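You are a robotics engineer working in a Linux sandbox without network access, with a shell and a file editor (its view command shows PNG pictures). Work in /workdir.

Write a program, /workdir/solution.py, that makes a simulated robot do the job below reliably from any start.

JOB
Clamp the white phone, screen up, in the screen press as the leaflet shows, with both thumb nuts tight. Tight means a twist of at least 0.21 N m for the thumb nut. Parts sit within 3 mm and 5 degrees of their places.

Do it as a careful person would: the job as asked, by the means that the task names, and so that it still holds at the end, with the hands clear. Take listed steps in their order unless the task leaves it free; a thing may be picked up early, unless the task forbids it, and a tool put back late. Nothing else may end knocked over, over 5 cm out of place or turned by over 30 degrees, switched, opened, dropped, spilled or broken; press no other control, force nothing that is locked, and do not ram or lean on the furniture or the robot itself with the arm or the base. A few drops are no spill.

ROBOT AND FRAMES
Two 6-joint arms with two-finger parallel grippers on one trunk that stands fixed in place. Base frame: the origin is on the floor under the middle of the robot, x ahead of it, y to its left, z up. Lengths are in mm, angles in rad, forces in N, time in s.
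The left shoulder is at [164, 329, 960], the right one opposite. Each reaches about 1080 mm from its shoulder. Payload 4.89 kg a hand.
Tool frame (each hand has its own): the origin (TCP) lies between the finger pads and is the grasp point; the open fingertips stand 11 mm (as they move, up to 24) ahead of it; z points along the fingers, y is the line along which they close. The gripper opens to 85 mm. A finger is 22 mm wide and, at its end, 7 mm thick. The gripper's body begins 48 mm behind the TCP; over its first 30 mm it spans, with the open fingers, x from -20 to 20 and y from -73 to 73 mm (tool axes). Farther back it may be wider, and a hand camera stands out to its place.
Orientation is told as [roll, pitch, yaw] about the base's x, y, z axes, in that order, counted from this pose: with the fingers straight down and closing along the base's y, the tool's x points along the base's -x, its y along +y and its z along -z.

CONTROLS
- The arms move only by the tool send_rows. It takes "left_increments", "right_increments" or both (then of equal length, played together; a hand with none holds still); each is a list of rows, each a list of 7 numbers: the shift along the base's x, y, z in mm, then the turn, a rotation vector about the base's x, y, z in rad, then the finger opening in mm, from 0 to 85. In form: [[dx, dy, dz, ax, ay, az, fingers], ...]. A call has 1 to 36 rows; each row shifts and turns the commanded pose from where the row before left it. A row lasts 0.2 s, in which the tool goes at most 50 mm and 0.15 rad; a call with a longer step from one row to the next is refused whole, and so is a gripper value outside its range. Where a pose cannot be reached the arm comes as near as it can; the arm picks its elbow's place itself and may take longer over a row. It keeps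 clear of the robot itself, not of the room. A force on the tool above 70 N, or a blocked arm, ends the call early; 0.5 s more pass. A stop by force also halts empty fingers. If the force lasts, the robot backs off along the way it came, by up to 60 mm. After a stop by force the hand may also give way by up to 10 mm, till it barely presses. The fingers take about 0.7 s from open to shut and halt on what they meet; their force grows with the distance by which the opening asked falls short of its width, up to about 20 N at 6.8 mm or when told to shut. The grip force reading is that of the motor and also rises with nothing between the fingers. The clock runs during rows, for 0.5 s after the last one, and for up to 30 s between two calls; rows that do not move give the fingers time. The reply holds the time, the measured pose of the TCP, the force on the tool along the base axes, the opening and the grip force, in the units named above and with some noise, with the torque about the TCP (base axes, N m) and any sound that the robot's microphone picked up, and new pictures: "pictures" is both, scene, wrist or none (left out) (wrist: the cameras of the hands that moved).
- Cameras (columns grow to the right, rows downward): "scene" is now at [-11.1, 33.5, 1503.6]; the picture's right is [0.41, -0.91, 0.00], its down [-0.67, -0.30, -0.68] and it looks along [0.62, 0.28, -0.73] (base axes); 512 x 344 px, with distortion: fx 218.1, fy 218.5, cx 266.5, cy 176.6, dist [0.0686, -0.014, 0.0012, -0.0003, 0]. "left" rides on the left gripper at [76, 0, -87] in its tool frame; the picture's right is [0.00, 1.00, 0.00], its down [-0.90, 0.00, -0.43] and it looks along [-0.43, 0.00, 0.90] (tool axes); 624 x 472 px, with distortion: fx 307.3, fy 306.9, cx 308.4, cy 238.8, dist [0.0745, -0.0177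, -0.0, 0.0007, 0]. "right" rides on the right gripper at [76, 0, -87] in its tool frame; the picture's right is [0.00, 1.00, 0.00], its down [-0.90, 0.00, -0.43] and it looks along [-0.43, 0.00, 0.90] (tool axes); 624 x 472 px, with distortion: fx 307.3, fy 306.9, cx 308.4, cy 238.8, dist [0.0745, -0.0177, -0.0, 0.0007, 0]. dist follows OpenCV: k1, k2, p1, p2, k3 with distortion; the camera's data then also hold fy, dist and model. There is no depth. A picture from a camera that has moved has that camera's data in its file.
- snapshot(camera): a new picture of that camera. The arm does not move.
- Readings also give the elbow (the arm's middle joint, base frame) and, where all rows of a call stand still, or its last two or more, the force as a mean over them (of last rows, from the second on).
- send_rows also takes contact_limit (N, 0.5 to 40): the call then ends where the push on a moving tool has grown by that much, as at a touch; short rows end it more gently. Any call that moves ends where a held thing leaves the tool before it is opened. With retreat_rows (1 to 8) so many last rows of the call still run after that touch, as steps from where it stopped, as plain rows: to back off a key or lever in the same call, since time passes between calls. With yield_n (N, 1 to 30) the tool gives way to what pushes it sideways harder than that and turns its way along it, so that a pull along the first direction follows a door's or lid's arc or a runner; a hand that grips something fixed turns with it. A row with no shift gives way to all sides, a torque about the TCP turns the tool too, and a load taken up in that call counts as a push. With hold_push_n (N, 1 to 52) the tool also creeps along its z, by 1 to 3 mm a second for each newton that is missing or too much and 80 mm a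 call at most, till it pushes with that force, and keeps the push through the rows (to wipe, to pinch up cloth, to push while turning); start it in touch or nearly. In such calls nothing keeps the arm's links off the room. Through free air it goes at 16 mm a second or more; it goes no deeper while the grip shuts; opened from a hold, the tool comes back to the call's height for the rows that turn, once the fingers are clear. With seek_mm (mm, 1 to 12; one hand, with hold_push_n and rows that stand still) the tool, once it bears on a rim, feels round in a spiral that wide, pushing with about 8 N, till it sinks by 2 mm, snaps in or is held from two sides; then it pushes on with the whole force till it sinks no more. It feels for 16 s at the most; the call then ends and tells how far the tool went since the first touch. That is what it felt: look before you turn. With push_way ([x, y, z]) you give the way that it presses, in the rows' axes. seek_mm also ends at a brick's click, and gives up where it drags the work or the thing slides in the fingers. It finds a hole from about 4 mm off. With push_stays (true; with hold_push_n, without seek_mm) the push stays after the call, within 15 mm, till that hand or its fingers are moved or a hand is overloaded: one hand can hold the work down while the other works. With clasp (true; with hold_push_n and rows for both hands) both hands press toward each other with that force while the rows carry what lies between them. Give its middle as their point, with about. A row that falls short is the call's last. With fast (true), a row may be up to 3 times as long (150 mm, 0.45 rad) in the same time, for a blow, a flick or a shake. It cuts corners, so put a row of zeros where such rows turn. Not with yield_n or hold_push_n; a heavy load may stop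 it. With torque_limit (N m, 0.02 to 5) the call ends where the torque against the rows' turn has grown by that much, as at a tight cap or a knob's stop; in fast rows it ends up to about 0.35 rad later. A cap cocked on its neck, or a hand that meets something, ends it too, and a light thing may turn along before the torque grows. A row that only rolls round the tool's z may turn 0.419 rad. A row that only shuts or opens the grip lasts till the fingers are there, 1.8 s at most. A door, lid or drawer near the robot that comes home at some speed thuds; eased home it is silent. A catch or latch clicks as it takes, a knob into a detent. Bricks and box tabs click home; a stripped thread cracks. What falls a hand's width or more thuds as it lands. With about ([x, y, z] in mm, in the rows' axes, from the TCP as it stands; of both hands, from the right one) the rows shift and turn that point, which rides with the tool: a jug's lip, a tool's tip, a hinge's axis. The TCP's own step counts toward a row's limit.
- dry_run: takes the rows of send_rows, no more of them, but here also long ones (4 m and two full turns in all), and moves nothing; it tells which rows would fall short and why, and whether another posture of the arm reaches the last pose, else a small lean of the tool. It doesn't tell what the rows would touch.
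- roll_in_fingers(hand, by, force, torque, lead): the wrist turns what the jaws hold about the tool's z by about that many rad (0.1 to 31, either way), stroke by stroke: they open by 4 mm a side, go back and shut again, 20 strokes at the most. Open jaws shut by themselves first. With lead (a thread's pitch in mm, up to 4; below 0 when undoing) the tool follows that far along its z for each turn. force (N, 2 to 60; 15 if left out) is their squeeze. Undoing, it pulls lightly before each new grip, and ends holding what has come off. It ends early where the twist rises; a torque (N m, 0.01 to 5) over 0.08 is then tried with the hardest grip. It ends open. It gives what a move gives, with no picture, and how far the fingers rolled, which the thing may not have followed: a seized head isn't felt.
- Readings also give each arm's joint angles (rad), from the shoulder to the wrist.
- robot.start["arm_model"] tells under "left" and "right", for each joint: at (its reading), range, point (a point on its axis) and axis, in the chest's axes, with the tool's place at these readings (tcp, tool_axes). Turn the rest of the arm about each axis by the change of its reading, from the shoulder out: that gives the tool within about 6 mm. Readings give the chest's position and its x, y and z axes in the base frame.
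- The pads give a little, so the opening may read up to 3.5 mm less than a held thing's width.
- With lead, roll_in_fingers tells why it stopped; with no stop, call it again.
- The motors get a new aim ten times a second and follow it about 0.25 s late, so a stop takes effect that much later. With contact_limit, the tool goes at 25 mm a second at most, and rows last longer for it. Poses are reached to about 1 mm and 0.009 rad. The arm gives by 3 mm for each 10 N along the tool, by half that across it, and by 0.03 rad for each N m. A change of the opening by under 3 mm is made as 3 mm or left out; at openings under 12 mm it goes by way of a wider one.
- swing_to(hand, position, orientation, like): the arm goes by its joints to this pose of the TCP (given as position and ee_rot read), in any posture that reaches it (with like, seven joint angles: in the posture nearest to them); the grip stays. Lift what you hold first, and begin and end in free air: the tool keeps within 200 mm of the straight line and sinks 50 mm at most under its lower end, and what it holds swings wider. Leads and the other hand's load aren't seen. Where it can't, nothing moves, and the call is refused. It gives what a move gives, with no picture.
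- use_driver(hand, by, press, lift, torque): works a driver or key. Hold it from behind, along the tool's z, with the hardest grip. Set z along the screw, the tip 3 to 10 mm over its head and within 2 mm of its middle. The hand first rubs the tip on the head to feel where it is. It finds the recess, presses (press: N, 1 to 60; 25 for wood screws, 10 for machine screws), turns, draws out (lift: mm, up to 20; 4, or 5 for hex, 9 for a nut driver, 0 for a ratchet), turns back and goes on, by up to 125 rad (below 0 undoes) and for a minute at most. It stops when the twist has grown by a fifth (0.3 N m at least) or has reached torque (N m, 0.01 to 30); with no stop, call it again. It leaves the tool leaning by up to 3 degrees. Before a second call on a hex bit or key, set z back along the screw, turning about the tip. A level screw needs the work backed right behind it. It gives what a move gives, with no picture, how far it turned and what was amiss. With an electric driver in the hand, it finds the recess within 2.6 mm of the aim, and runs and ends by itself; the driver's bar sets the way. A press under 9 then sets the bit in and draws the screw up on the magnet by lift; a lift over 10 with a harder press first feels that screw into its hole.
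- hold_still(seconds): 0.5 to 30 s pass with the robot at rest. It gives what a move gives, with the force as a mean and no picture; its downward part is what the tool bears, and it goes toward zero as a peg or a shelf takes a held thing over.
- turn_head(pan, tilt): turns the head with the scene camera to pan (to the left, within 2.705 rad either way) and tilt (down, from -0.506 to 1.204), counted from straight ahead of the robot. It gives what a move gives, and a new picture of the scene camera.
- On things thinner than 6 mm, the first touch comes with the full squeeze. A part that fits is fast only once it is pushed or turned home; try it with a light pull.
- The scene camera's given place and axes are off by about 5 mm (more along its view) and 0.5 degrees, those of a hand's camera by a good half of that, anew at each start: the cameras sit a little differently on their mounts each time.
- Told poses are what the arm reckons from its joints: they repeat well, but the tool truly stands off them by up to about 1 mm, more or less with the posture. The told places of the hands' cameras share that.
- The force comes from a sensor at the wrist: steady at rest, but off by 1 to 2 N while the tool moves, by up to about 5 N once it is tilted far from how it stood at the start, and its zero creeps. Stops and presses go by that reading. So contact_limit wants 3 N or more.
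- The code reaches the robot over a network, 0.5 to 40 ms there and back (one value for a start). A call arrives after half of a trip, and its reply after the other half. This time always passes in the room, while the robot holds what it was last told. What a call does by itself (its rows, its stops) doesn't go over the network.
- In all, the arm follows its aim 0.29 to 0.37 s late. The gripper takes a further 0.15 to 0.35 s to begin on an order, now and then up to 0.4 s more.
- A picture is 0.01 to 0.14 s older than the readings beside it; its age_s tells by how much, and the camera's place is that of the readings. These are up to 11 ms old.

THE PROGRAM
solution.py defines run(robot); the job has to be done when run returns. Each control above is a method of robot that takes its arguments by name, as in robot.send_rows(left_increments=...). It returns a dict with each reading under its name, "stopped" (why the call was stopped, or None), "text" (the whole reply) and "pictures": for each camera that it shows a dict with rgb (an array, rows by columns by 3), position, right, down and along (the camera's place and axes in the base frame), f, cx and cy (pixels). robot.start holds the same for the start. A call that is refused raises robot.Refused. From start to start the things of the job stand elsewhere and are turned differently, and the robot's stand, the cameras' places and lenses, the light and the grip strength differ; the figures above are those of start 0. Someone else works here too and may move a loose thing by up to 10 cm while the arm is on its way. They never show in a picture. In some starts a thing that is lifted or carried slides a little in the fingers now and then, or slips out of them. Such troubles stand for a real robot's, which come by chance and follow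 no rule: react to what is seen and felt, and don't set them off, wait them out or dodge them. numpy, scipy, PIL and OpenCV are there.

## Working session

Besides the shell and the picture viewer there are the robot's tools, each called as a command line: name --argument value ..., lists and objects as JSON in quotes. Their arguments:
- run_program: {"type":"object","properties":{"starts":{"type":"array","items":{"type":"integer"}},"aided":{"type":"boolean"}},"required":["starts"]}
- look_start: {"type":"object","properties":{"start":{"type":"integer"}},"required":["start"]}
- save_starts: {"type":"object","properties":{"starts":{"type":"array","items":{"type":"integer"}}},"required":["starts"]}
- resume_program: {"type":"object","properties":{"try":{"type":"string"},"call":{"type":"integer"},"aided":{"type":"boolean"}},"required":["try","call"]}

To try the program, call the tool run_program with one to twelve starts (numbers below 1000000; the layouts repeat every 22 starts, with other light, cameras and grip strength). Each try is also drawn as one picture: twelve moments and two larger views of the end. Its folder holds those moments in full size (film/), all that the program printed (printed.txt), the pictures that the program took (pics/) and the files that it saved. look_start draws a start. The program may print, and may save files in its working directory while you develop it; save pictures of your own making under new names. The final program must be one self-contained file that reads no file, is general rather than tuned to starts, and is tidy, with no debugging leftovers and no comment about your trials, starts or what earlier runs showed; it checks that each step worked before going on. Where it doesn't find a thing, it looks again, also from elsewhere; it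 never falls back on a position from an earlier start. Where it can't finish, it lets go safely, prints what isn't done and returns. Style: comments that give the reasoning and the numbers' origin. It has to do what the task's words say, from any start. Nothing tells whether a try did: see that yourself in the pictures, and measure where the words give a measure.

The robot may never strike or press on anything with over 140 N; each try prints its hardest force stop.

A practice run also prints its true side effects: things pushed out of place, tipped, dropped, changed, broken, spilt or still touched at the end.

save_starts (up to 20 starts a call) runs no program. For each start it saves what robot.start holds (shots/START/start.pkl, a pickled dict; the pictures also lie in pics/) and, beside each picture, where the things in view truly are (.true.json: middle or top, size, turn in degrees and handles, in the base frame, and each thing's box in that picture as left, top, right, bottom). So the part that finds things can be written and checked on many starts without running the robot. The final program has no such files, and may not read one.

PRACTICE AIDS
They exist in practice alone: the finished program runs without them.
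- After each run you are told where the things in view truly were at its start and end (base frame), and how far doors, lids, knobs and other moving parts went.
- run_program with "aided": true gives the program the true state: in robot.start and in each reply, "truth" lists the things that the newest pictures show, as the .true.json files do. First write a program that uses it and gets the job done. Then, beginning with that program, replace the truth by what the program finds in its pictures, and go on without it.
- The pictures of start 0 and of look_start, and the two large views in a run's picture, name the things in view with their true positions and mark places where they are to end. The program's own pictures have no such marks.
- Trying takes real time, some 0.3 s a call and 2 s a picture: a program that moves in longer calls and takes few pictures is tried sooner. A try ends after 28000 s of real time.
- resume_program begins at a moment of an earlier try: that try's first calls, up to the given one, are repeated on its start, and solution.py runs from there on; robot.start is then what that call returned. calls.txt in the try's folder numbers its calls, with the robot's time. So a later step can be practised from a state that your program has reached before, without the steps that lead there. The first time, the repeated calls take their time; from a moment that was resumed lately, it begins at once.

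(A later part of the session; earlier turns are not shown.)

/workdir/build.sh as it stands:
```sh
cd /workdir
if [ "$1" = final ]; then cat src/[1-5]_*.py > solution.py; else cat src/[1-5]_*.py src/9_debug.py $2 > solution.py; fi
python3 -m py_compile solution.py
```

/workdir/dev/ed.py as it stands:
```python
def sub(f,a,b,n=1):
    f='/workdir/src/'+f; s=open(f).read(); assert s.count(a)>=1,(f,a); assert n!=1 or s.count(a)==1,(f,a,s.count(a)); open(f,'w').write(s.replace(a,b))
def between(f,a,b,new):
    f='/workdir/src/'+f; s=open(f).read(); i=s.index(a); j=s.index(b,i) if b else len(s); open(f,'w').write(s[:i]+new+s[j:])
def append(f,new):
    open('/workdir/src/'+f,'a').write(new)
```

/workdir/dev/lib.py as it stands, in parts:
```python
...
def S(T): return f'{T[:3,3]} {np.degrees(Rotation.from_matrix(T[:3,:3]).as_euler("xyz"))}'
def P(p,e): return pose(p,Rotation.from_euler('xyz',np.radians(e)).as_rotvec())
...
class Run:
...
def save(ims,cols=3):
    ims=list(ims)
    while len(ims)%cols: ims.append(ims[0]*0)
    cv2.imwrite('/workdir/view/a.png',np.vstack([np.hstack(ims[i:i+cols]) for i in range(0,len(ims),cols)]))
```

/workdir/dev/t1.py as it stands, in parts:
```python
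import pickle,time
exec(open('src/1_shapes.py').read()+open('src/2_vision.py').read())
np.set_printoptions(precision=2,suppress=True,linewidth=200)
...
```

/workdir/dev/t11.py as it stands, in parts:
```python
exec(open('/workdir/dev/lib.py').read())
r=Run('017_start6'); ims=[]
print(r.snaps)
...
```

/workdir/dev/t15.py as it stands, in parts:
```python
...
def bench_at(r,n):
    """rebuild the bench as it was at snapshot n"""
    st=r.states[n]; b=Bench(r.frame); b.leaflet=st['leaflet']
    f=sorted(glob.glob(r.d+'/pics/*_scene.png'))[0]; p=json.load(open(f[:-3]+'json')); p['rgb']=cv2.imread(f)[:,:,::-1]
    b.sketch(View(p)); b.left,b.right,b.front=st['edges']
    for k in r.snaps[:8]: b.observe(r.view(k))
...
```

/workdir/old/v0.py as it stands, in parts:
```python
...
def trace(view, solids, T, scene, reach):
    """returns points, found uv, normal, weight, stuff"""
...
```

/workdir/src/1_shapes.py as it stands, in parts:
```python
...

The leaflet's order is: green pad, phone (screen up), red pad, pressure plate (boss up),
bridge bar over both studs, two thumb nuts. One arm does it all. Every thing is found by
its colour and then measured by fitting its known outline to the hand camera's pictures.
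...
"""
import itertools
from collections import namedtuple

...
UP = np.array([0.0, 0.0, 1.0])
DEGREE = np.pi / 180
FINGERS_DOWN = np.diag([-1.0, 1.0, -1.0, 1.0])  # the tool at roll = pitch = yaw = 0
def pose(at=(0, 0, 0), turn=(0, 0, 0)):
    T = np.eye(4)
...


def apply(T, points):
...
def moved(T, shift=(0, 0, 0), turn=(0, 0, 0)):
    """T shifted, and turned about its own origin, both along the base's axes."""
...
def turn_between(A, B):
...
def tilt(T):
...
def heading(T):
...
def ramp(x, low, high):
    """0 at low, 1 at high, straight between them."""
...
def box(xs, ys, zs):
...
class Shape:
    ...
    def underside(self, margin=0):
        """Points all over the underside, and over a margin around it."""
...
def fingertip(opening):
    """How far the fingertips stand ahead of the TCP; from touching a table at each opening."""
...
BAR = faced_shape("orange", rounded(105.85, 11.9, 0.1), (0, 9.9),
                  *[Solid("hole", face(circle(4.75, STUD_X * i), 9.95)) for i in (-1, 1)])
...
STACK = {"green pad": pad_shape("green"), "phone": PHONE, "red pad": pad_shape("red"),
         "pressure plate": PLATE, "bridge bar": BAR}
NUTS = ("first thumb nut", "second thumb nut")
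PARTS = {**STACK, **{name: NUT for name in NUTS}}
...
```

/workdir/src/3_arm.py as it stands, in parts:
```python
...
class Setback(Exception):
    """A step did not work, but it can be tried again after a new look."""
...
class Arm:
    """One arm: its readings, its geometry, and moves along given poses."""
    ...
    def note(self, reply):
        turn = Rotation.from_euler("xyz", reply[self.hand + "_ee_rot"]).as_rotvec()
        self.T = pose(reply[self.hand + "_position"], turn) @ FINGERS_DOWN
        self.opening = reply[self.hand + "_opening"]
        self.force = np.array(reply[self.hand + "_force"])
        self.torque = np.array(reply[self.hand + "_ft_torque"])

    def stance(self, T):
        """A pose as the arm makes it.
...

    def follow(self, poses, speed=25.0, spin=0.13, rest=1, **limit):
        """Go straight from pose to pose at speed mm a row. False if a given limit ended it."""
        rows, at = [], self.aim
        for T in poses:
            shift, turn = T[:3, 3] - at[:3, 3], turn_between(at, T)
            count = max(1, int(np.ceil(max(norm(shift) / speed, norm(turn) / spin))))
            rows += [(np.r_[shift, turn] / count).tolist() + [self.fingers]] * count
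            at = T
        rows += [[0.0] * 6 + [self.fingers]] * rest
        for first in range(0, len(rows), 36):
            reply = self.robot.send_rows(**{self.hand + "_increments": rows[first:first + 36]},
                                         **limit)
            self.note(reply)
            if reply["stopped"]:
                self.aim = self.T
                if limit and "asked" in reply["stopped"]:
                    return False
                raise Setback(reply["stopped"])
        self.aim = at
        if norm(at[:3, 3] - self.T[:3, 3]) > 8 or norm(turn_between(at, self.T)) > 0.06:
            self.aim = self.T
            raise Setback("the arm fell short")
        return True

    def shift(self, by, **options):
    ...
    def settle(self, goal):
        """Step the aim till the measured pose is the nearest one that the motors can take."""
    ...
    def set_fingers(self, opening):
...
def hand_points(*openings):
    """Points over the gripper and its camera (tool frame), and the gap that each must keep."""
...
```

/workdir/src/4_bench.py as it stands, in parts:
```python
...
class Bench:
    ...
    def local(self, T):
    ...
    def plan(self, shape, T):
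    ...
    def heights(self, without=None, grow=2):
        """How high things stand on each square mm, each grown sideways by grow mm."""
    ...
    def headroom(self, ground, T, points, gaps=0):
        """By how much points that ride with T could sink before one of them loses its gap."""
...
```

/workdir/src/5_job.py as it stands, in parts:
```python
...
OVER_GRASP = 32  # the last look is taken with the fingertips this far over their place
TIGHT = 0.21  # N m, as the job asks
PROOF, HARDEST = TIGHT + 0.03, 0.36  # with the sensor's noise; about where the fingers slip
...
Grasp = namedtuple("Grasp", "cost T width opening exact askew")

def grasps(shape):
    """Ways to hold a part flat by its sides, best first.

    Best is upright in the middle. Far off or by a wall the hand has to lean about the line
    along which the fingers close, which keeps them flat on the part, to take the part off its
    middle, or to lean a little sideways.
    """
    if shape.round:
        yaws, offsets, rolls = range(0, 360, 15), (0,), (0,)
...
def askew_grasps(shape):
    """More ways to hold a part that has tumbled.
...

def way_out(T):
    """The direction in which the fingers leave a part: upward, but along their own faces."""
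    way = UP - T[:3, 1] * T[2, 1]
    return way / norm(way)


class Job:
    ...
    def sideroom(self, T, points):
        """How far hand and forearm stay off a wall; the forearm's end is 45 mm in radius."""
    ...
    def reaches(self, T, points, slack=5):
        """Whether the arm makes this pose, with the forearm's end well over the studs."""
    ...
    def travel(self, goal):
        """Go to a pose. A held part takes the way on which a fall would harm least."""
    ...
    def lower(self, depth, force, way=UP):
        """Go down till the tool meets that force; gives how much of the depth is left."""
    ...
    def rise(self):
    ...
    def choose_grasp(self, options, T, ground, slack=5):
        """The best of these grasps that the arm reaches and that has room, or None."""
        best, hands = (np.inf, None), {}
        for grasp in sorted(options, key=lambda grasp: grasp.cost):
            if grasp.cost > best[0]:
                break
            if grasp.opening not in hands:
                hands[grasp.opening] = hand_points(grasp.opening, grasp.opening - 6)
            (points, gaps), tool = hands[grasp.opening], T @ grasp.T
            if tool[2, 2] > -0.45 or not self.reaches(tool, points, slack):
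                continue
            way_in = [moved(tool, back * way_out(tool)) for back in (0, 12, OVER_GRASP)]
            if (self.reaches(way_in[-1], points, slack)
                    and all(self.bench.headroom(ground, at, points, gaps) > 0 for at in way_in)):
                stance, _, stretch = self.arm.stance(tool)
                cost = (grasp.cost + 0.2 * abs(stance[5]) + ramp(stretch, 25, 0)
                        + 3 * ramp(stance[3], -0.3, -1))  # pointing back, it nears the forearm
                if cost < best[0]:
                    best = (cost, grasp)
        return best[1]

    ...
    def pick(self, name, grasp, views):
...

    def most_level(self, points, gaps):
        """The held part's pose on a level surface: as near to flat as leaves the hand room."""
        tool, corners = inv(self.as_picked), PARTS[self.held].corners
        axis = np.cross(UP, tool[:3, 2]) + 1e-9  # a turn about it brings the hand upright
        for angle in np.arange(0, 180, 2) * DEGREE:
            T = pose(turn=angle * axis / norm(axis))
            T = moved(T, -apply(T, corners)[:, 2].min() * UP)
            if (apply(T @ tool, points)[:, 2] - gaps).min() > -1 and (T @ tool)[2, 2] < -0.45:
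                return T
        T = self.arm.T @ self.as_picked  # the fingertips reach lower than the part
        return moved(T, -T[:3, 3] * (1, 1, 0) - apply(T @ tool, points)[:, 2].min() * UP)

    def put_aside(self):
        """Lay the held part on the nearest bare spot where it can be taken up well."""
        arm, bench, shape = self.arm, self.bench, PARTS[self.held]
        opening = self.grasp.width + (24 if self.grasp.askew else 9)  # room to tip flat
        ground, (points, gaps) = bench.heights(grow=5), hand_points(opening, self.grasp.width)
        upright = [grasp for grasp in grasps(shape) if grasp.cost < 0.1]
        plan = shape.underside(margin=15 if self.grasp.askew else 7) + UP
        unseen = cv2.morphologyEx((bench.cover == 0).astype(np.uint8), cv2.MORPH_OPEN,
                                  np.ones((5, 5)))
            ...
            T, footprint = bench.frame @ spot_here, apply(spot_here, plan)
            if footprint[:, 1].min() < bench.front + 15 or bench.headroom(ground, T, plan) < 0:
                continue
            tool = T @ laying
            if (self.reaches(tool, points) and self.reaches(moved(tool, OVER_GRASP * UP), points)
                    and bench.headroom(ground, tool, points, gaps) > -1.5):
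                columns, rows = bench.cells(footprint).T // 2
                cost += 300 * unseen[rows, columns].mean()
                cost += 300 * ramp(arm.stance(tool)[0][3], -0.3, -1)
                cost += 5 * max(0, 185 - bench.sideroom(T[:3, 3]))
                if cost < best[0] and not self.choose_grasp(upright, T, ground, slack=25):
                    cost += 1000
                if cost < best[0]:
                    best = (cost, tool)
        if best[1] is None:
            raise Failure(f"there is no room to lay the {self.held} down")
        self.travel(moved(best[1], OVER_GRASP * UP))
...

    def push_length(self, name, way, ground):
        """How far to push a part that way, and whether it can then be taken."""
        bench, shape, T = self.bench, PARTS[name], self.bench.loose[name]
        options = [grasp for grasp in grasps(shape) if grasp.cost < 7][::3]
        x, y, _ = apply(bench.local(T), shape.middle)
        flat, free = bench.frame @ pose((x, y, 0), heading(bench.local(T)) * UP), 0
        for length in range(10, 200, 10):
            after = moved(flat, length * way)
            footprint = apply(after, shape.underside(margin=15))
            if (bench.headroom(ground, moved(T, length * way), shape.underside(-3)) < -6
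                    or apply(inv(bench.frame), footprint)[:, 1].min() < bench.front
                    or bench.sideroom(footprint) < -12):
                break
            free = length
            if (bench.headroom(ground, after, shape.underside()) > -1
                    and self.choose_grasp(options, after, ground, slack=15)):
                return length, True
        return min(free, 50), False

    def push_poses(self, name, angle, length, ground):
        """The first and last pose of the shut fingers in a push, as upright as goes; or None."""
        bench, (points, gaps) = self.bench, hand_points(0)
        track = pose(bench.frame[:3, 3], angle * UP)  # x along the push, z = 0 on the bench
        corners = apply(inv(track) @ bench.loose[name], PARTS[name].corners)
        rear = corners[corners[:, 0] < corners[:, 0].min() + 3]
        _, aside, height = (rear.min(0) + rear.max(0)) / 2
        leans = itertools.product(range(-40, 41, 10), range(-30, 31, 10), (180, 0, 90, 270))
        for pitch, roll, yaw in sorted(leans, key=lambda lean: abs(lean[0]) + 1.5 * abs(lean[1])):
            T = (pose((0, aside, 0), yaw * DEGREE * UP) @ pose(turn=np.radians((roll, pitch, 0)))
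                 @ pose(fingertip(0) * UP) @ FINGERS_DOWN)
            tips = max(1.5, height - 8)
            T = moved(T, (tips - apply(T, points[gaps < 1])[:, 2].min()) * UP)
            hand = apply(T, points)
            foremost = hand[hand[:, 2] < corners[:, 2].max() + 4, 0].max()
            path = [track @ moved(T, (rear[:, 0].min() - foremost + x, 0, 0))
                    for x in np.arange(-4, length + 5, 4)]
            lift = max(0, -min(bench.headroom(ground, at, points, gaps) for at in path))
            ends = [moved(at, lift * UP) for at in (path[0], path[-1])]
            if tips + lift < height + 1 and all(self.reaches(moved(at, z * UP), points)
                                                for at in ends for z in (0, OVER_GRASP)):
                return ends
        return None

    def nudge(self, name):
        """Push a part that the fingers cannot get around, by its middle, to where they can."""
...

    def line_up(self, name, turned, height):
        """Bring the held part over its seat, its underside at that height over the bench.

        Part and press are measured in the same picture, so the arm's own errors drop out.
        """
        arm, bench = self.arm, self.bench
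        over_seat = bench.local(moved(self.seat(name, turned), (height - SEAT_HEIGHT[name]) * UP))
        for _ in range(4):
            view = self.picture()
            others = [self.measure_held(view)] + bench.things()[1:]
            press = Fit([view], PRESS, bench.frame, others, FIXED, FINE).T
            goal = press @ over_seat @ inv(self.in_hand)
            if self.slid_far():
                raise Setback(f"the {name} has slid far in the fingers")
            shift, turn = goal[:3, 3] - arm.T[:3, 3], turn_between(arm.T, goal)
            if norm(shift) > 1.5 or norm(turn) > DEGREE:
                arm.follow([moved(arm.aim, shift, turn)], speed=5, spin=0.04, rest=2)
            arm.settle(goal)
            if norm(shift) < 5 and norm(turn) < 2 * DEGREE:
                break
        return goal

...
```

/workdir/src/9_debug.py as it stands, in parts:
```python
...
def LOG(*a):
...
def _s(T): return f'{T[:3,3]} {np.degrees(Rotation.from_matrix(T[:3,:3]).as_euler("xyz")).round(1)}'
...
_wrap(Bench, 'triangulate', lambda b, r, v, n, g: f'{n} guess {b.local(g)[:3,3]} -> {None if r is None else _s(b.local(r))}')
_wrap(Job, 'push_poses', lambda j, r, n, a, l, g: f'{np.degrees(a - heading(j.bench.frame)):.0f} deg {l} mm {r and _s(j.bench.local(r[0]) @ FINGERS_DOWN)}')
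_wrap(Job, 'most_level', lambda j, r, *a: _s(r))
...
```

```bash
cd /workdir && cat > dev/t16.py <<'E'
sys_argv=__import__('sys').argv; __import__('sys').argv=['x']
exec(open('/workdir/dev/t15.py').read())
class Fake:
    class Refused(Exception): pass
    def __init__(s,start,hand):
        s.start=start; s.h=hand; s.T=P(start[hand+'_position'],np.degrees(start[hand+'_ee_rot'])); s.trace=[]; s.block=0
    def send_rows(s,**k):
        for r in k[s.h+'_increments']:
            assert norm(r[:3])<=50 and norm(r[3:6])<=0.15 and 0<=r[6]<=85,r
            s.T=moved(s.T,r[:3],r[3:6]); s.trace.append(s.T@FINGERS_DOWN)
        h=s.h
        return {'stopped':None,h+'_position':s.T[:3,3],h+'_ee_rot':Rotation.from_matrix(s.T[:3,:3]).as_euler('xyz'),h+'_opening':max(r[6],s.block),h+'_force':[0]*3,h+'_ft_torque':[0]*3}
def job_at(run,n):
    r=Run(run); j=Job(Fake(_st,r.hand)); j.arm=Arm(j.robot,r.hand); j.bench=bench_at(r,n); j.r=r
    j.robot.T=r.states[n]['tool']@FINGERS_DOWN; j.arm.T=j.arm.aim=r.states[n]['tool']
    j.last_look=lambda name,views: j.bench.loose[name]; j.measure_held=lambda v:None; j.picture=lambda:None
    return j
def act(j,name):
    b=j.bench; T=b.loose[name]; sh=PARTS[name]; t=time.time()
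    g=j.choose_grasp(grasps(sh)+(askew_grasps(sh) if tilt(T)>5*DEGREE else []),T,b.heights(name))
    print(name,'at',S(b.local(T)))
    if g:
        print('  grasp',round(g.cost,1),g.exact,g.askew,round(g.width,1),S(g.T@FINGERS_DOWN),'tool',S(b.local(T@g.T)@FINGERS_DOWN))
        j.robot.block=g.width; j.pick(name,g,[]); j.put_aside(); j.robot.block=0; j.arm.set_fingers(85); print('  laid',S(b.local(b.loose[name])),'stance',np.degrees(j.arm.stance(j.arm.T)[0][3:]).round())
    else:
        try: j.nudge(name); print('  pushed to',S(b.local(b.loose[name])),'tool',S(b.local(j.arm.T)@FINGERS_DOWN))
        except Setback as e: print('  ',e)
    print('   t',round(time.time()-t,1))
if len(sys_argv)>1:
  for run,n in (('017_start17',19),('017_start21',19),('017_start6',51)):
    j=job_at(run,n); act(j,'green pad')
    if run!='017_start6': act(j,'green pad')
  j=job_at('017_start6',51); b=j.bench
  for p,e in (((0,-57,21),(45,0,0)),((0,57,21),(-45,0,0)),((0,-48,26),(62,0,0)),((0,0,26.5),(29,0,0)),((0,0,26.5),(-29,0,0)),((10,0,27),(0,-13,0)),((0,-20,41),(0,0,4))):
    b.loose['green pad']=b.frame@P(p,e); act(j,'green pad')
  for p,e in (((-90,-90,15),(180,0,0)),((-90,-90,14.3),(90,0,30)),((-90,70,15),(180,0,0)),((-95,-30,27),(180,0,0)),((-95,-30,12),(0,0,0)),((95,30,26.3),(90,0,0))):
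    b.loose[NUTS[0]]=b.frame@P(p,e); act(j,NUTS[0])
  b.loose['bridge bar']=b.frame@P((0,-200,12),(90,0,0)); act(j,'bridge bar')
E
python3 dev/t16.py go
```

```text
green pad at [-205.86   74.03   -0.19] [-0.12 -0.01 24.87]
  pushed to [-227.64   63.94   -0.19] [-0.12 -0.01 24.87] tool [-146.14   80.5    56.81] [ -20.     -0.   -155.13]
   t 1.0
green pad at [-227.64   63.94   -0.19] [-0.12 -0.01 24.87]
  pushed to [-232.68   74.83   -0.19] [-0.12 -0.01 24.87] tool [-212.18   30.59   59.36] [  0.   -10.   114.87]
   t 1.1
green pad at [-184.29   48.45   -0.16] [-0.13  0.02 29.33]
  pushed to [-138.96   73.92   -0.16] [-0.13  0.02 29.33] tool [-206.55   31.1    59.36] [ -0.   -10.01 119.33]
   t 1.1
green pad at [-138.96   73.92   -0.16] [-0.13  0.02 29.33]
  pushed to [-93.63  99.39  -0.15] [-0.13  0.02 29.33] tool [-161.22   56.57   59.36] [ -0.   -10.01 119.33]
   t 1.2
green pad at [-81.11  51.12  20.79] [-46.92   0.    20.63]
  pushed to [-197.16    7.43   20.76] [-46.92   0.    20.63] tool [-122.53   38.81   71.93] [ 0.   -0.01 20.63]
   t 0.9
green pad at [  0. -57.  21.] [45.  0.  0.]
  grasp 14.9 False True 57.5 [ 0.    3.34 11.51] [ 24.   0. 180.] tool [ -0.   -62.77  31.5 ] [-21.   0. 180.]
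  laid [   0.   -110.      8.28] [20.  0. -0.] stance [-4.  0. 85.]
   t 1.6
green pad at [ 0. 57. 21.] [-45.   0.   0.]
  grasp 9.8 False True 8.0 [ -0.  -36.9   4. ] [-90.   0. 180.] tool [-0.   33.74 49.92] [-45.   0. 180.]
  laid [ 276.   -170.     15.63] [-36.   0. -90.] stance [ -5. -54.  -6.]
   t 2.4
green pad at [  0. -48.  26.] [62.  0.  0.]
  pushed to [-184.    -48.     25.96] [62.  0.  0.] tool [-99.1  -51.71  76.24] [ 0.01 -0.01 -0.  ]
   t 1.2
green pad at [ 0.  -0.  26.5] [29.  0.  0.]
  grasp 7.5 False False 59.4 [ 0.    1.06 22.71] [  3.5   0.  180. ] tool [  0.   -10.09  46.88] [-25.5   0.  180. ]
  laid [  0.  -98.   -1.9] [-0. -0.  0.] stance [-3.  0. 85.]
   t 0.8
green pad at [ 0.  -0.  26.5] [-29.   0.   0.]
  grasp 12.9 False True 59.8 [ 3.34 -2.72 16.81] [ -12.18   -9.78 -177.9 ] tool [ 3.34  5.77 42.52] [ 17.25  -9.56 177.05]
  laid [   0.   -110.      6.84] [-6.12 -5.16 -0.53] stance [ 6.  4. 86.]
   t 0.9
green pad at [10.  0. 27.] [ -0. -13.  -0.]
  grasp 0.0 True False 59.4 [ 0.    0.   20.51] [  0.   0. 180.] tool [ 5.39  0.   46.98] [  0.  13. 180.]
  laid [  0.  -98.   -1.9] [-0. -0.  0.] stance [-0.  0. 84.]
   t 0.7
green pad at [  0. -20.  41.] [0. 0. 4.]
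  grasp 0.0 True False 59.4 [ 0.    0.   20.51] [  0.   0. 180.] tool [  0.   -20.    61.51] [   0.    0. -176.]
  laid [  0.  -98.   -1.9] [-0. -0.  4.] stance [-0.  0. 88.]
   t 0.6
first thumb nut at [-90. -90.  15.] [180.   0.   0.]
  grasp 11.5 False True 29.1 [ -6.74  11.67 -12.05] [180.  35. -60.] tool [ -96.74 -101.67   27.05] [ -0. -35.  60.]
  laid [-108.   -206.     12.23] [  0. -82.  -0.] stance [-10.  63. -79.]
   t 0.8
first thumb nut at [-90.  -90.   14.3] [90.  0. 30.]
  pushed to [-90.  -78.   14.3] [90.  0. 30.] tool [ -93.32 -113.24   62.6 ] [-0.01 -0.01 90.  ]
   t 0.7
first thumb nut at [-90.  70.  15.] [180.   0.   0.]
  grasp 13.0 False True 29.1 [  3.49  13.01 -15.05] [ 180.   35. -105.] tool [-86.51  56.99  30.05] [  0. -35. 105.]
  laid [-240.    -38.     12.23] [  0. -82.  15.] stance [-17.  62. -70.]
   t 1.2
first thumb nut at [-95. -30.  27.] [180.   0.   0.]
  grasp 11.5 False True 29.1 [ -9.53   9.53 -12.05] [180.  35. -45.] tool [-104.53  -39.53   39.05] [ -0. -35.  45.]
  laid [-240.    -38.     12.23] [  0. -82.  15.] stance [-17.  62. -71.]
   t 0.8
first thumb nut at [-95. -30.  12.] [-0.  0. -0.]
  pushed to [-133.11   -8.     11.99] [-0.  0. -0.] tool [-13.   -88.65  77.15] [ 12.01 -39.75 -34.36]
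   t 2.0
first thumb nut at [95.  30.  26.3] [90.  0.  0.]
  pushed to [133.11   8.    26.31] [90.  0.  0.] tool [58.38 45.76 76.11] [31.2  19.05 65.36]
   t 2.2
bridge bar at [   0. -200.   12.] [90.  0.  0.]
  grasp 9.8 False True 9.9 [ 0.   19.08  4.95] [ 90.   0. 180.] tool [   0.   -204.95   31.08] [  0.   0. 180.]
  laid [   0.   -170.      9.37] [66.  0. -0.] stance [-24.   2.  85.]
   t 0.7
```

```bash
cd /workdir && python3 - <<'E'
exec(open('/workdir/dev/ed.py').read())
f='5_job.py'
between(f,'def grasps(shape):','def way_out','''def leaning(width, pitch, roll, tips, band):
    """The tool leaning by these degrees, its fingertips at that height.

    What lies of the fingers within a band of heights is centred over the origin.
    """
    end, (points, gaps) = fingertip(width), hand_points(width)
    T = pose(turn=(roll * DEGREE, 0, 0)) @ pose(turn=(0, pitch * DEGREE, 0)) @ FINGERS_DOWN
    T = moved(T, (tips - apply(T, points[gaps < 1])[:, 2].min()) * UP)
    finger = apply(T, box(np.linspace(-11, 11, 12), (0,), end - np.arange(0, 20, 1.0)))
    return moved(T, -finger[(finger[:, 2] > band[0]) & (finger[:, 2] < band[1])].mean(0) * (1, 1, 0))


@functools.cache
def grasps(shape):
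    """Ways to hold a part flat by its sides.

    Best is upright in the middle. Far off or by a wall the hand has to lean about the line
    along which the fingers close, which keeps them flat on the part, to take the part off its
    middle, or to lean a little sideways.
    """
    if shape.round:
        yaws, offsets, rolls = range(0, 360, 15), (0,), (0,)
    else:
        yaws, rolls = (0, 180), (0, 2, -2, 3.5, -3.5)
        offsets = (shape.length / 2 - 16) * np.linspace(-1, 1, 11)
    most_pitch, most_offset = (0, 0) if shape.round else (10, 0) if shape is BAR else (20, 20)
    found = []
    for pitch, roll, raised in itertools.product(range(-40, 51, 5), rolls, (0, 2)):
        if raised and roll:
            continue
        # The fingertips stay just off the bench, and so off the part that this one will lie on.
        tips = (3.5 if shape.round and not pitch else 1.2) + raised
        T = leaning(shape.width, pitch, roll, tips, shape.grip)
        for yaw, offset, spare in itertools.product(yaws, offsets, (12, 6)):
            exact = abs(pitch) <= most_pitch and abs(offset) <= most_offset + 0.5 and not roll
            cost = (abs(pitch) / 10 + abs(offset) / 10 + abs(roll) + raised + (spare < 12) * 0.7
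                    + (pitch > 0) * 0.3 + (not exact) * 4)
            found.append(Grasp(cost, pose((offset, 0, 0), yaw * DEGREE * UP) @ T,
                               shape.width, shape.width + spare, exact, False))
    return found


@functools.cache
def askew_grasps(shape):
    """More ways to hold a part that has tumbled.

    One that leans is held by two opposite edges, as far askew as friction bears, or pinched
    if it stands on edge. A nut on its rim or its head is taken aslant, so that the hand has
    room to turn it up.
    """
    thickness, found = np.ptp(shape.grip), []
    # Each side: the turn to it, the width and the lower edge that the fingers meet, pitches.
    if shape.round:
        yaws, offsets = range(0, 360, 15), (0,)
        sides = [((0, 90, 0), shape.width, 0, (-45, -30, -15, 0)),
                 ((0, 180, 0), shape.width, thickness / 2, (-40, 55, -30, 40))]
    else:
        yaws, offsets, pitches = (0, 180), (0, 12, -12, 24, -24), (0, -10, 10, -20, 20)
        sides = [((roll, 0, 0), thickness, shape.width / 2 - 6, pitches) for roll in (90, -90)]
        for roll in (12, -12, 24, -24, 35, -35):
            cos, sin = np.cos(roll * DEGREE), abs(np.sin(roll * DEGREE))
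            sides.append(((roll, 0, 0), shape.width * cos + thickness * sin,
                          (thickness * cos - shape.width * sin) / 2, pitches))
    for (turn, width, edge, pitches), bite in itertools.product(sides, (8.5, 5.5, 3)):
        for rank, pitch in enumerate(pitches):
            T = pose(turn=np.radians(turn)) @ leaning(width, pitch, 0, edge - bite, (-99, edge + 3))
            for yaw, offset, spare in itertools.product(yaws, offsets, (14, 8)):
                cost = (14 + min(abs(turn[0]), 40) / 10 + rank / 2 + abs(offset) / 10 - bite / 2
                        + (spare < 14))
                found.append(Grasp(cost, pose(shape.middle + (offset, 0, 0), yaw * DEGREE * UP) @ T,
                                   width, width + spare, False, True))
    return found


''')
sub('1_shapes.py','import itertools\n','import functools\nimport itertools\n')
sub('3_arm.py','''    def follow(self''','''    def cramped(self, T):
        """From 0 to 1 as the hand points back toward the robot or in under its own forearm."""
        pitch, lean = self.stance(T)[0][3:5]
        return ramp(min(pitch, lean * np.sign(self.wrist_aside)), -0.3, -1)

    def follow(self''')
sub(f,'''                cost = (grasp.cost + 0.2 * abs(stance[5]) + ramp(stretch, 25, 0)
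                        + 3 * ramp(stance[3], -0.3, -1))  # pointing back, it nears the forearm
''','''                cost = (grasp.cost + 0.2 * abs(stance[5]) + ramp(stretch, 25, 0)
                        + 3 * self.arm.cramped(tool))
''')
sub(f,'300 * ramp(arm.stance(tool)[0][3], -0.3, -1)','300 * arm.cramped(tool)')
sub(f,'''            T = (pose((0, aside, 0), yaw * DEGREE * UP) @ pose(turn=np.radians((roll, pitch, 0)))
                 @ pose(fingertip(0) * UP) @ FINGERS_DOWN)
            tips = max(1.5, height - 8)
            T = moved(T, (tips - apply(T, points[gaps < 1])[:, 2].min()) * UP)
''','''            T = pose((0, aside, 0), yaw * DEGREE * UP) @ leaning(0, pitch, roll, tips, (0, tips + 9))
''')
sub(f,'''        leans = itertools''','''        tips = max(1.5, height - 8)
        leans = itertools''')
E
cat > dev/t17.py <<'E'
exec(open('/workdir/dev/t16.py').read())
ims=[]
for run,n in (('017_start17',19),('017_start21',19)):
    j=job_at(run,n); b=j.bench; name='green pad'; g=b.heights(name); T=b.loose[name]
    for a in heading(T)+np.arange(4)*np.pi/2:
        l=j.push_length(name,pose(turn=a*UP)[:3,0],g); e=l[0] and j.push_poses(name,a,l[0],g); print(round(np.degrees(a-heading(b.frame))),l,e and S(b.local(e[0])@FINGERS_DOWN))
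    ims.append(cv2.applyColorMap(np.clip(b.heights()[::-1][150:750,200:1050]*4,0,255).astype(np.uint8),cv2.COLORMAP_JET))
save(ims,2)
E
python3 dev/t17.py
```

```text
25 (50, False) [-276.4    36.21   28.12] [  0.   -20.   114.87]
115 (40, False) [-183.85   26.54   28.11] [  0.   -20.   114.87]
205 (20, False) [-129.47  101.61   26.74] [ -20.     -0.   -155.13]
295 (50, False) [-221.04  106.78   28.06] [  0.   -30.   114.87]
29 (50, False) [-252.73    7.13   27.35] [ -0.   -10.01 119.33]
119 (50, False) [-160.41    5.94   27.35] [ -0.   -10.01 119.33]
209 (50, False) [-113.41   85.41   27.37] [ -0.   -10.01 119.33]
299 (0, False) 0
```

View /workdir/view/a.png

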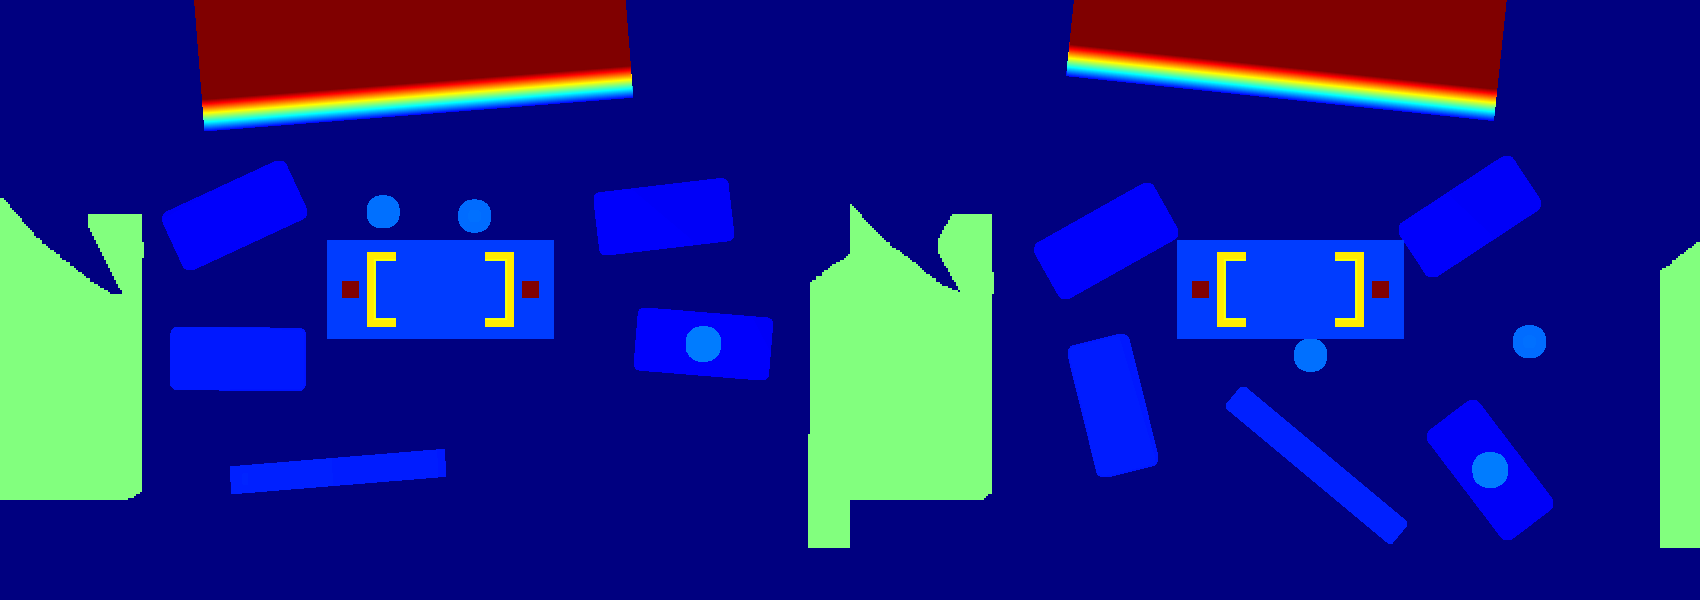

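```bash
cd /workdir && python3 - <<'E'
exec(open('/workdir/dev/ed.py').read())
f='5_job.py'
between(f,'    def push_length','    def line_up','''    def push_outcome(self, name, touch, ground):
        """How far to push a part at a touch, and a cost that is low if it can then be taken."""
        bench, shape, T = self.bench, PARTS[name], self.bench.loose[name]
        options = [grasp for grasp in grasps(shape) if grasp.cost < 10][::3]
        x, y, _ = apply(bench.local(T), shape.middle)
        flat = bench.frame @ pose((x, y, 0), heading(bench.local(T)) * UP)
        handy, best = apply(bench.frame, (0, -150, 0)), (np.inf, 0)
        for length in range(10, 200, 10):
            change = pushed(shape, T, touch, length)
            footprint = apply(change @ flat, shape.underside(margin=15))
            if (bench.headroom(ground, change @ T, shape.underside(-4)) < -6
                    or apply(inv(bench.frame), footprint)[:, 1].min() < bench.front
                    or bench.sideroom(footprint) < -12 or abs(heading(change)) > 1):
                break
            if (bench.headroom(ground, change @ flat, shape.underside(-4)) > -1
                    and self.choose_grasp(options, change @ flat, ground, slack=15)):
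                return length, length
            gain = norm(flat[:3, 3] - handy) - norm(apply(change, flat[:3, 3]) - handy)
            best = min(best, (400 - gain - 2 * min(length, 40), length))
        return best

    def push_poses(self, name, touch, length, ground):
        """The first and last pose of the shut fingers in a push, as upright as goes; or None."""
        bench, (points, gaps) = self.bench, hand_points(0)
        top = apply(inv(touch) @ bench.loose[name], PARTS[name].corners)[:, 2].max()
        tips = max(1.5 - bench.local(touch)[2, 3], -8)
        leans = itertools.product(range(-40, 41, 10), range(-30, 31, 10), (180, 0, 90, 270))
        for pitch, roll, yaw in sorted(leans, key=lambda lean: abs(lean[0]) + 1.5 * abs(lean[1])):
            T = pose(turn=yaw * DEGREE * UP) @ leaning(0, pitch, roll, tips, (tips, tips + 9))
            hand = apply(T, points)
            foremost = hand[hand[:, 2] < top + 4, 0].max()
            path = [touch @ moved(T, (x - foremost, 0, 0)) for x in range(-5, length + 1, 5)]
            lift = max(0, -min(bench.headroom(ground, at, points, gaps) for at in path))
            ends = [moved(at, lift * UP) for at in (path[0], path[-1])]
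            if tips + lift < 1 and all(self.reaches(moved(at, z * UP), points)
                                       for at in ends for z in (0, OVER_GRASP)):
                return ends
        return None

    def nudge(self, name):
        """Push or turn a part that the fingers cannot get around to where they can."""
        arm, bench, shape = self.arm, self.bench, PARTS[name]
        ground, T, plans = bench.heights(name), bench.loose[name], []
        for touch in touches(shape, T):
            cost, length = self.push_outcome(name, touch, ground)
            ends = length and self.push_poses(name, touch, length, ground)
            if ends:
                tried = sum(norm(touch[:3, 3] - place) < 10 for place in self.pushes)
                topples = not shape.round and T[:3, 2] @ touch[:3, 0] > 0.5  # by its raised edge
                plans.append((cost + 200 * topples + 400 * tried, touch, *ends))
        if not plans:
            raise Setback(f"there is no room to take or to push the {name}")
        _, touch, first, last = min(plans, key=lambda plan: plan[0])
        self.pushes.append(touch[:3, 3])
        self.upset.add(name)
        arm.set_fingers(0)
        self.travel(moved(first, OVER_GRASP * UP))
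        arm.settle(moved(first, OVER_GRASP * UP))
        if self.lower(arm.T[2, 3] - first[2, 3], force=7) > 2.5:
            raise Setback(f"the fingers met something behind the {name}")
        arm.shift((last - first)[:3, 3], speed=5, contact_limit=12)
        bench.note(name, pushed(shape, T, touch, norm((arm.T - first)[:3, 3]) - 5) @ T)
        arm.shift(-4 * touch[:3, 0])
        self.rise()

''')
sub(f,'''def way_out(T):''','''def touches(shape, T):
    """Where a part can be pushed, as level poses with x along the push.

    A push in the middle of a side shifts it, one near the end of a long side turns it.
    """
    for angle in heading(T) + np.arange(0, 360, 30 if shape.round else 90) * DEGREE:
        track = pose(turn=angle * UP)
        corners = apply(inv(track) @ T, shape.corners)
        rear = corners[corners[:, 0] < corners[:, 0].min() + 3]
        middle, side = (rear.min(0) + rear.max(0)) / 2, np.ptp(rear[:, 1])
        for share in (0, -0.38, 0.38) if side > 100 and tilt(T) < 10 * DEGREE else (0,):
            yield track @ pose((rear[:, 0].min(), middle[1] + share * side, middle[2]))


def pushed(shape, T, touch, length):
    """The motion of a part that is pushed that far by a fingertip that does not slip on it.

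    The bench's friction is taken to act at a third of the part's length from its middle.
    """
    change, way = np.eye(4), touch[:3, 0]
    for gone in range(round(length)):
        finger = touch[:3, 3] + gone * way
        lever = (finger - apply(change @ T, shape.middle)) * (1, 1, 0)
        turn = np.cross(lever, way) / (lever @ lever + (shape.length / 3) ** 2)
        change = pose(finger + way, turn) @ pose(-finger) @ change
    return change


def way_out(T):''')
sub('9_debug.py',"{np.degrees(a - heading(j.bench.frame)):.0f} deg {l} mm","touch {_s(j.bench.local(a))} {l} mm")
E
python3 dev/t16.py go
```

```text
green pad at [-205.86   74.03   -0.19] [-0.12 -0.01 24.87]
  pushed to [-191.17   60.89   -0.19] [-0.12 -0.01 48.37] tool [-248.44   49.99   60.04] [  0.   -30.   114.87]
   t 1.8
green pad at [-191.17   60.89   -0.19] [-0.12 -0.01 48.37]
  grasp 7.0 False False 59.4 [-2.52  0.   23.42] [  0. -30.   0.] tool [-192.88   59.04   23.23] [ -0.14 -30.01  48.43]
  laid [ -36.  -110.    -1.9] [ -0.     0.   168.36] stance [ 6. 29. 78.]
   t 1.4
green pad at [-184.29   48.45   -0.16] [-0.13  0.02 29.33]
  pushed to [-175.21   42.23   -0.16] [-0.13  0.01 40.64] tool [-236.18   41.26   60.09] [ -0.   -20.01 119.33]
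   t 1.6
green pad at [-175.21   42.23   -0.16] [-0.13  0.01 40.64]
  grasp 1.5 True False 59.4 [-1.79  0.   22.7 ] [  0. -15.   0.] tool [-176.59   41.11   22.53] [ -0.13 -14.99  40.67]
  laid [108.  -98.   -1.9] [-0.    0.   25.64] stance [  6. -14. -66.]
   t 1.5
green pad at [-81.11  51.12  20.79] [-46.92   0.    20.63]
  pushed to [-183.93   12.08   20.76] [-46.92   0.    20.9 ] tool [-109.43   43.74   71.93] [ 0.   -0.01 20.63]
   t 0.7
green pad at [  0. -57.  21.] [45.  0.  0.]
  grasp 14.9 False True 57.5 [ 0.    3.34 11.51] [ 24.   0. 180.] tool [ -0.   -62.77  31.5 ] [-21.   0. 180.]
  laid [   0.   -110.      8.28] [20.  0. -0.] stance [-4.  0. 85.]
   t 1.3
green pad at [ 0. 57. 21.] [-45.   0.   0.]
  grasp 13.8 False True 8 [ -0.  -39.4   4. ] [-90.   0. 180.] tool [-0.   31.97 51.69] [-45.   0. 180.]
  laid [ 276.   -158.     14.78] [ -34.    0. -105.] stance [-25. -52. -31.]
   t 2.3
green pad at [  0. -48.  26.] [62.  0.  0.]
  pushed to [-179.94  -47.02   25.97] [62.    0.   -0.85] tool [-95.1  -51.71  76.24] [ 0.01 -0.01 -0.  ]
   t 0.9
green pad at [ 0.  -0.  26.5] [29.  0.  0.]
  grasp 7.5 False False 59.4 [ 0.    1.06 22.71] [  3.5   0.  180. ] tool [  0.   -10.09  46.88] [-25.5   0.  180. ]
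  laid [  0.  -98.   -1.9] [ 0. -0. -0.] stance [-3.  0. 85.]
   t 0.6
green pad at [ 0.  -0.  26.5] [-29.   0.   0.]
  grasp 12.9 False True 59.8 [ 1.67 -2.72 16.81] [ -12.18   -9.78 -177.9 ] tool [ 1.67  5.77 42.52] [ 17.25  -9.56 177.05]
  laid [   0.   -110.      6.84] [-6.12 -5.16 -0.53] stance [ 6.  4. 86.]
   t 0.6
green pad at [10.  0. 27.] [ -0. -13.  -0.]
  grasp 0.0 True False 59.4 [ 0.    0.   20.51] [  0.   0. 180.] tool [ 5.39  0.   46.98] [  0.  13. 180.]
  laid [  0.  -98.   -1.9] [ 0. -0. -0.] stance [-0.  0. 84.]
   t 0.4
green pad at [  0. -20.  41.] [0. 0. 4.]
  grasp 0.0 True False 59.4 [ 0.    0.   20.51] [  0.   0. 180.] tool [  0.   -20.    61.51] [   0.    0. -176.]
  laid [  0.  -98.   -1.9] [ 0. -0.  4.] stance [-0.  0. 88.]
   t 0.4
first thumb nut at [-90. -90.  15.] [180.   0.   0.]
  grasp 9.8 False True 29.1 [  6.56   3.79 -11.56] [ 180.   40. -150.] tool [-83.44 -93.79  26.56] [  0. -40. 150.]
  laid [ -96.   -170.     14.08] [-180.  -86.  165.] stance [  14.   44. -109.]
   t 0.9
first thumb nut at [-90.  -90.   14.3] [90.  0. 30.]
  grasp 10.2 False True 29.1 [ 0.   17.34 16.33] [ 0. 60. 90.] tool [ -81.84 -104.14   31.64] [  0. -30. 120.]
  laid [ -96.   -170.      1.66] [   0.   24. -150.] stance [-18.  32. -58.]
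   t 0.6
first thumb nut at [-90.  70.  15.] [180.   0.   0.]
  grasp 10.8 False True 29.1 [  1.64   6.13 -12.34] [-180.   30. -105.] tool [-88.36  63.87  27.34] [  0. -30. 105.]
  laid [-228.    -38.     12.89] [  0. -88.  15.] stance [-17.  61. -70.]
   t 1.1
first thumb nut at [-95. -30.  27.] [180.   0.   0.]
  pushed to [-126.84   -6.83   27.  ] [-180.      0.    -16.68] tool [-61.79 -55.56  65.91] [-33.7  -25.67  76.11]
   t 2.2
first thumb nut at [-95. -30.  12.] [-0.  0. -0.]
  pushed to [-58.72 -72.84  12.  ] [-0.01 -0.   44.7 ] tool [-103.43  -71.1    67.56] [-30.39  -8.65 125.04]
   t 2.5
first thumb nut at [95.  30.  26.3] [90.  0.  0.]
  pushed to [122.84  18.48  26.3 ] [89.99 -0.   42.64] tool [55.87 43.18 81.17] [ -31.56  -17.22 -109.69]
   t 1.7
bridge bar at [   0. -200.   12.] [90.  0.  0.]
  grasp 13.8 False True 9.9 [ 0.   21.58  4.95] [ 90.   0. 180.] tool [   0.   -204.95   33.58] [  0.   0. 180.]
  laid [   0.   -170.      8.81] [60.  0. -0.] stance [-30.   3.  86.]
   t 0.7
```

```bash
cd /workdir && python3 - <<'E'
exec(open('/workdir/dev/ed.py').read())
f='5_job.py'
between(f,'    def most_level','    def put_aside','''    def most_level(self, points, gaps):
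        """The held part's pose over a level surface: as near to flat as leaves the hand room."""
        tool, corners = inv(self.as_picked), PARTS[self.held].corners
        axis = np.cross(UP, tool[:3, 2]) + 1e-9  # a turn about it brings the hand upright
        for angle in np.arange(0, np.pi - tilt(tool) + DEGREE, 2 * DEGREE):
            T = pose(turn=angle * axis / norm(axis))
            part, hand = apply(T, corners)[:, 2].min(), (apply(T @ tool, points)[:, 2] - gaps).min()
            if hand > part - 3 and tilt(T @ tool) > np.pi - MOST_LEAN:
                break
        return moved(T, -min(part, hand) * UP)

''')
sub(f,'if tool[2, 2] > -0.45 or','if tilt(tool) < np.pi - MOST_LEAN or')
sub(f,'TIGHT = 0.21','MOST_LEAN = 63 * DEGREE  # of the hand from upright; beyond it the wrist nears the bench\nTIGHT = 0.21')
E
cat > dev/x_drop.py <<'E'

# ---- DEV: deliberate drops near the press, to practise recovery
_D = dict(armed=None, count={}, rng=None, job=None)
_set_in = Job.set_in; _follow = Arm.follow
DROPS = {n: 1 for n in STACK}; DROPS.update({n: 1 for n in NUTS})
def _si(j, name):
    if _D['rng'] is None: _D['rng'] = np.random.default_rng(int(abs(j.bench.frame[:3, 3].sum()) * 1000))
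    if _D['count'].get(name, 0) < DROPS[name]:
        _D['count'][name] = _D['count'].get(name, 0) + 1; _D['armed'] = name; _D['job'] = j
    return _set_in(j, name)
def _fo(arm, poses, **k):
    if not _D['armed'] or len(poses) < 4: return _follow(arm, poses, **k)
    j = _D['job']; name = _D['armed']; _D['armed'] = None
    dense = []
    for i, (a, b) in enumerate(zip(poses, poses[1:])):
        n = int(norm((b - a)[:3, 3]) / 4) + 1
        dense += [(i, moved(a, (b - a)[:3, 3] * s / n, turn_between(a, b) * s / n)) for s in range(1, n + 1)]
    def near(T):
        p = np.abs(apply(j.bench.local(T @ j.in_hand), PARTS[name].underside())); return ((p[:, 0] < 112) & (p[:, 1] < 46)).any()
    zone = [d for d in dense if near(d[1])]
    i, T = zone[int(_D['rng'].random() * len(zone) * 0.85)]
    LOG('DROP', name, _s(j.bench.local(T @ j.in_hand)))
    _follow(arm, poses[:i + 1] + [T], rest=0)
    arm.set_fingers(PARTS[name].width + 5); arm.set_fingers(0)
    raise Setback('practice drop')
Job.set_in = _si; Arm.follow = _fo
_is = Job.is_seated
Job.is_seated = lambda j, n, T, spare=2.0: _is(j, n, T, 9.2 if n in NUTS else spare)
Job.tighten = lambda j: True
Job.inspect = lambda j: True
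E
python3 dev/t16.py go | grep -A2 "thumb"; sh build.sh dev dev/x_drop.py
```

```text
first thumb nut at [-90. -90.  15.] [180.   0.   0.]
  grasp 9.8 False True 29.1 [  6.56   3.79 -11.56] [ 180.   40. -150.] tool [-83.44 -93.79  26.56] [  0. -40. 150.]
  laid [-108.   -206.     14.53] [  0. -78.  -0.] stance [ -9.  62. -80.]
--
first thumb nut at [-90.  -90.   14.3] [90.  0. 30.]
  grasp 10.2 False True 29.1 [ 0.   17.34 16.33] [ 0. 60. 90.] tool [ -81.84 -104.14   31.64] [  0. -30. 120.]
  laid [ -96.   -170.      2.99] [  0.  14. 165.] stance [  14.   44. -109.]
--
first thumb nut at [-90.  70.  15.] [180.   0.   0.]
  grasp 10.8 False True 29.1 [  1.64   6.13 -12.34] [-180.   30. -105.] tool [-88.36  63.87  27.34] [  0. -30. 105.]
  laid [-228.    -38.     13.62] [  0. -88.  15.] stance [-17.  61. -70.]
--
first thumb nut at [-95. -30.  27.] [180.   0.   0.]
  pushed to [-126.84   -6.83   27.  ] [-180.      0.    -16.68] tool [-61.79 -55.56  65.91] [-33.7  -25.67  76.11]
   t 2.2
first thumb nut at [-95. -30.  12.] [-0.  0. -0.]
  pushed to [-58.72 -72.84  12.  ] [-0.01 -0.   44.7 ] tool [-103.43  -71.1    67.56] [-30.39  -8.65 125.04]
   t 2.6
first thumb nut at [95.  30.  26.3] [90.  0.  0.]
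  pushed to [122.84  18.48  26.3 ] [89.99 -0.   42.64] tool [55.87 43.18 81.17] [ -31.56  -17.22 -109.69]
   t 1.7
```

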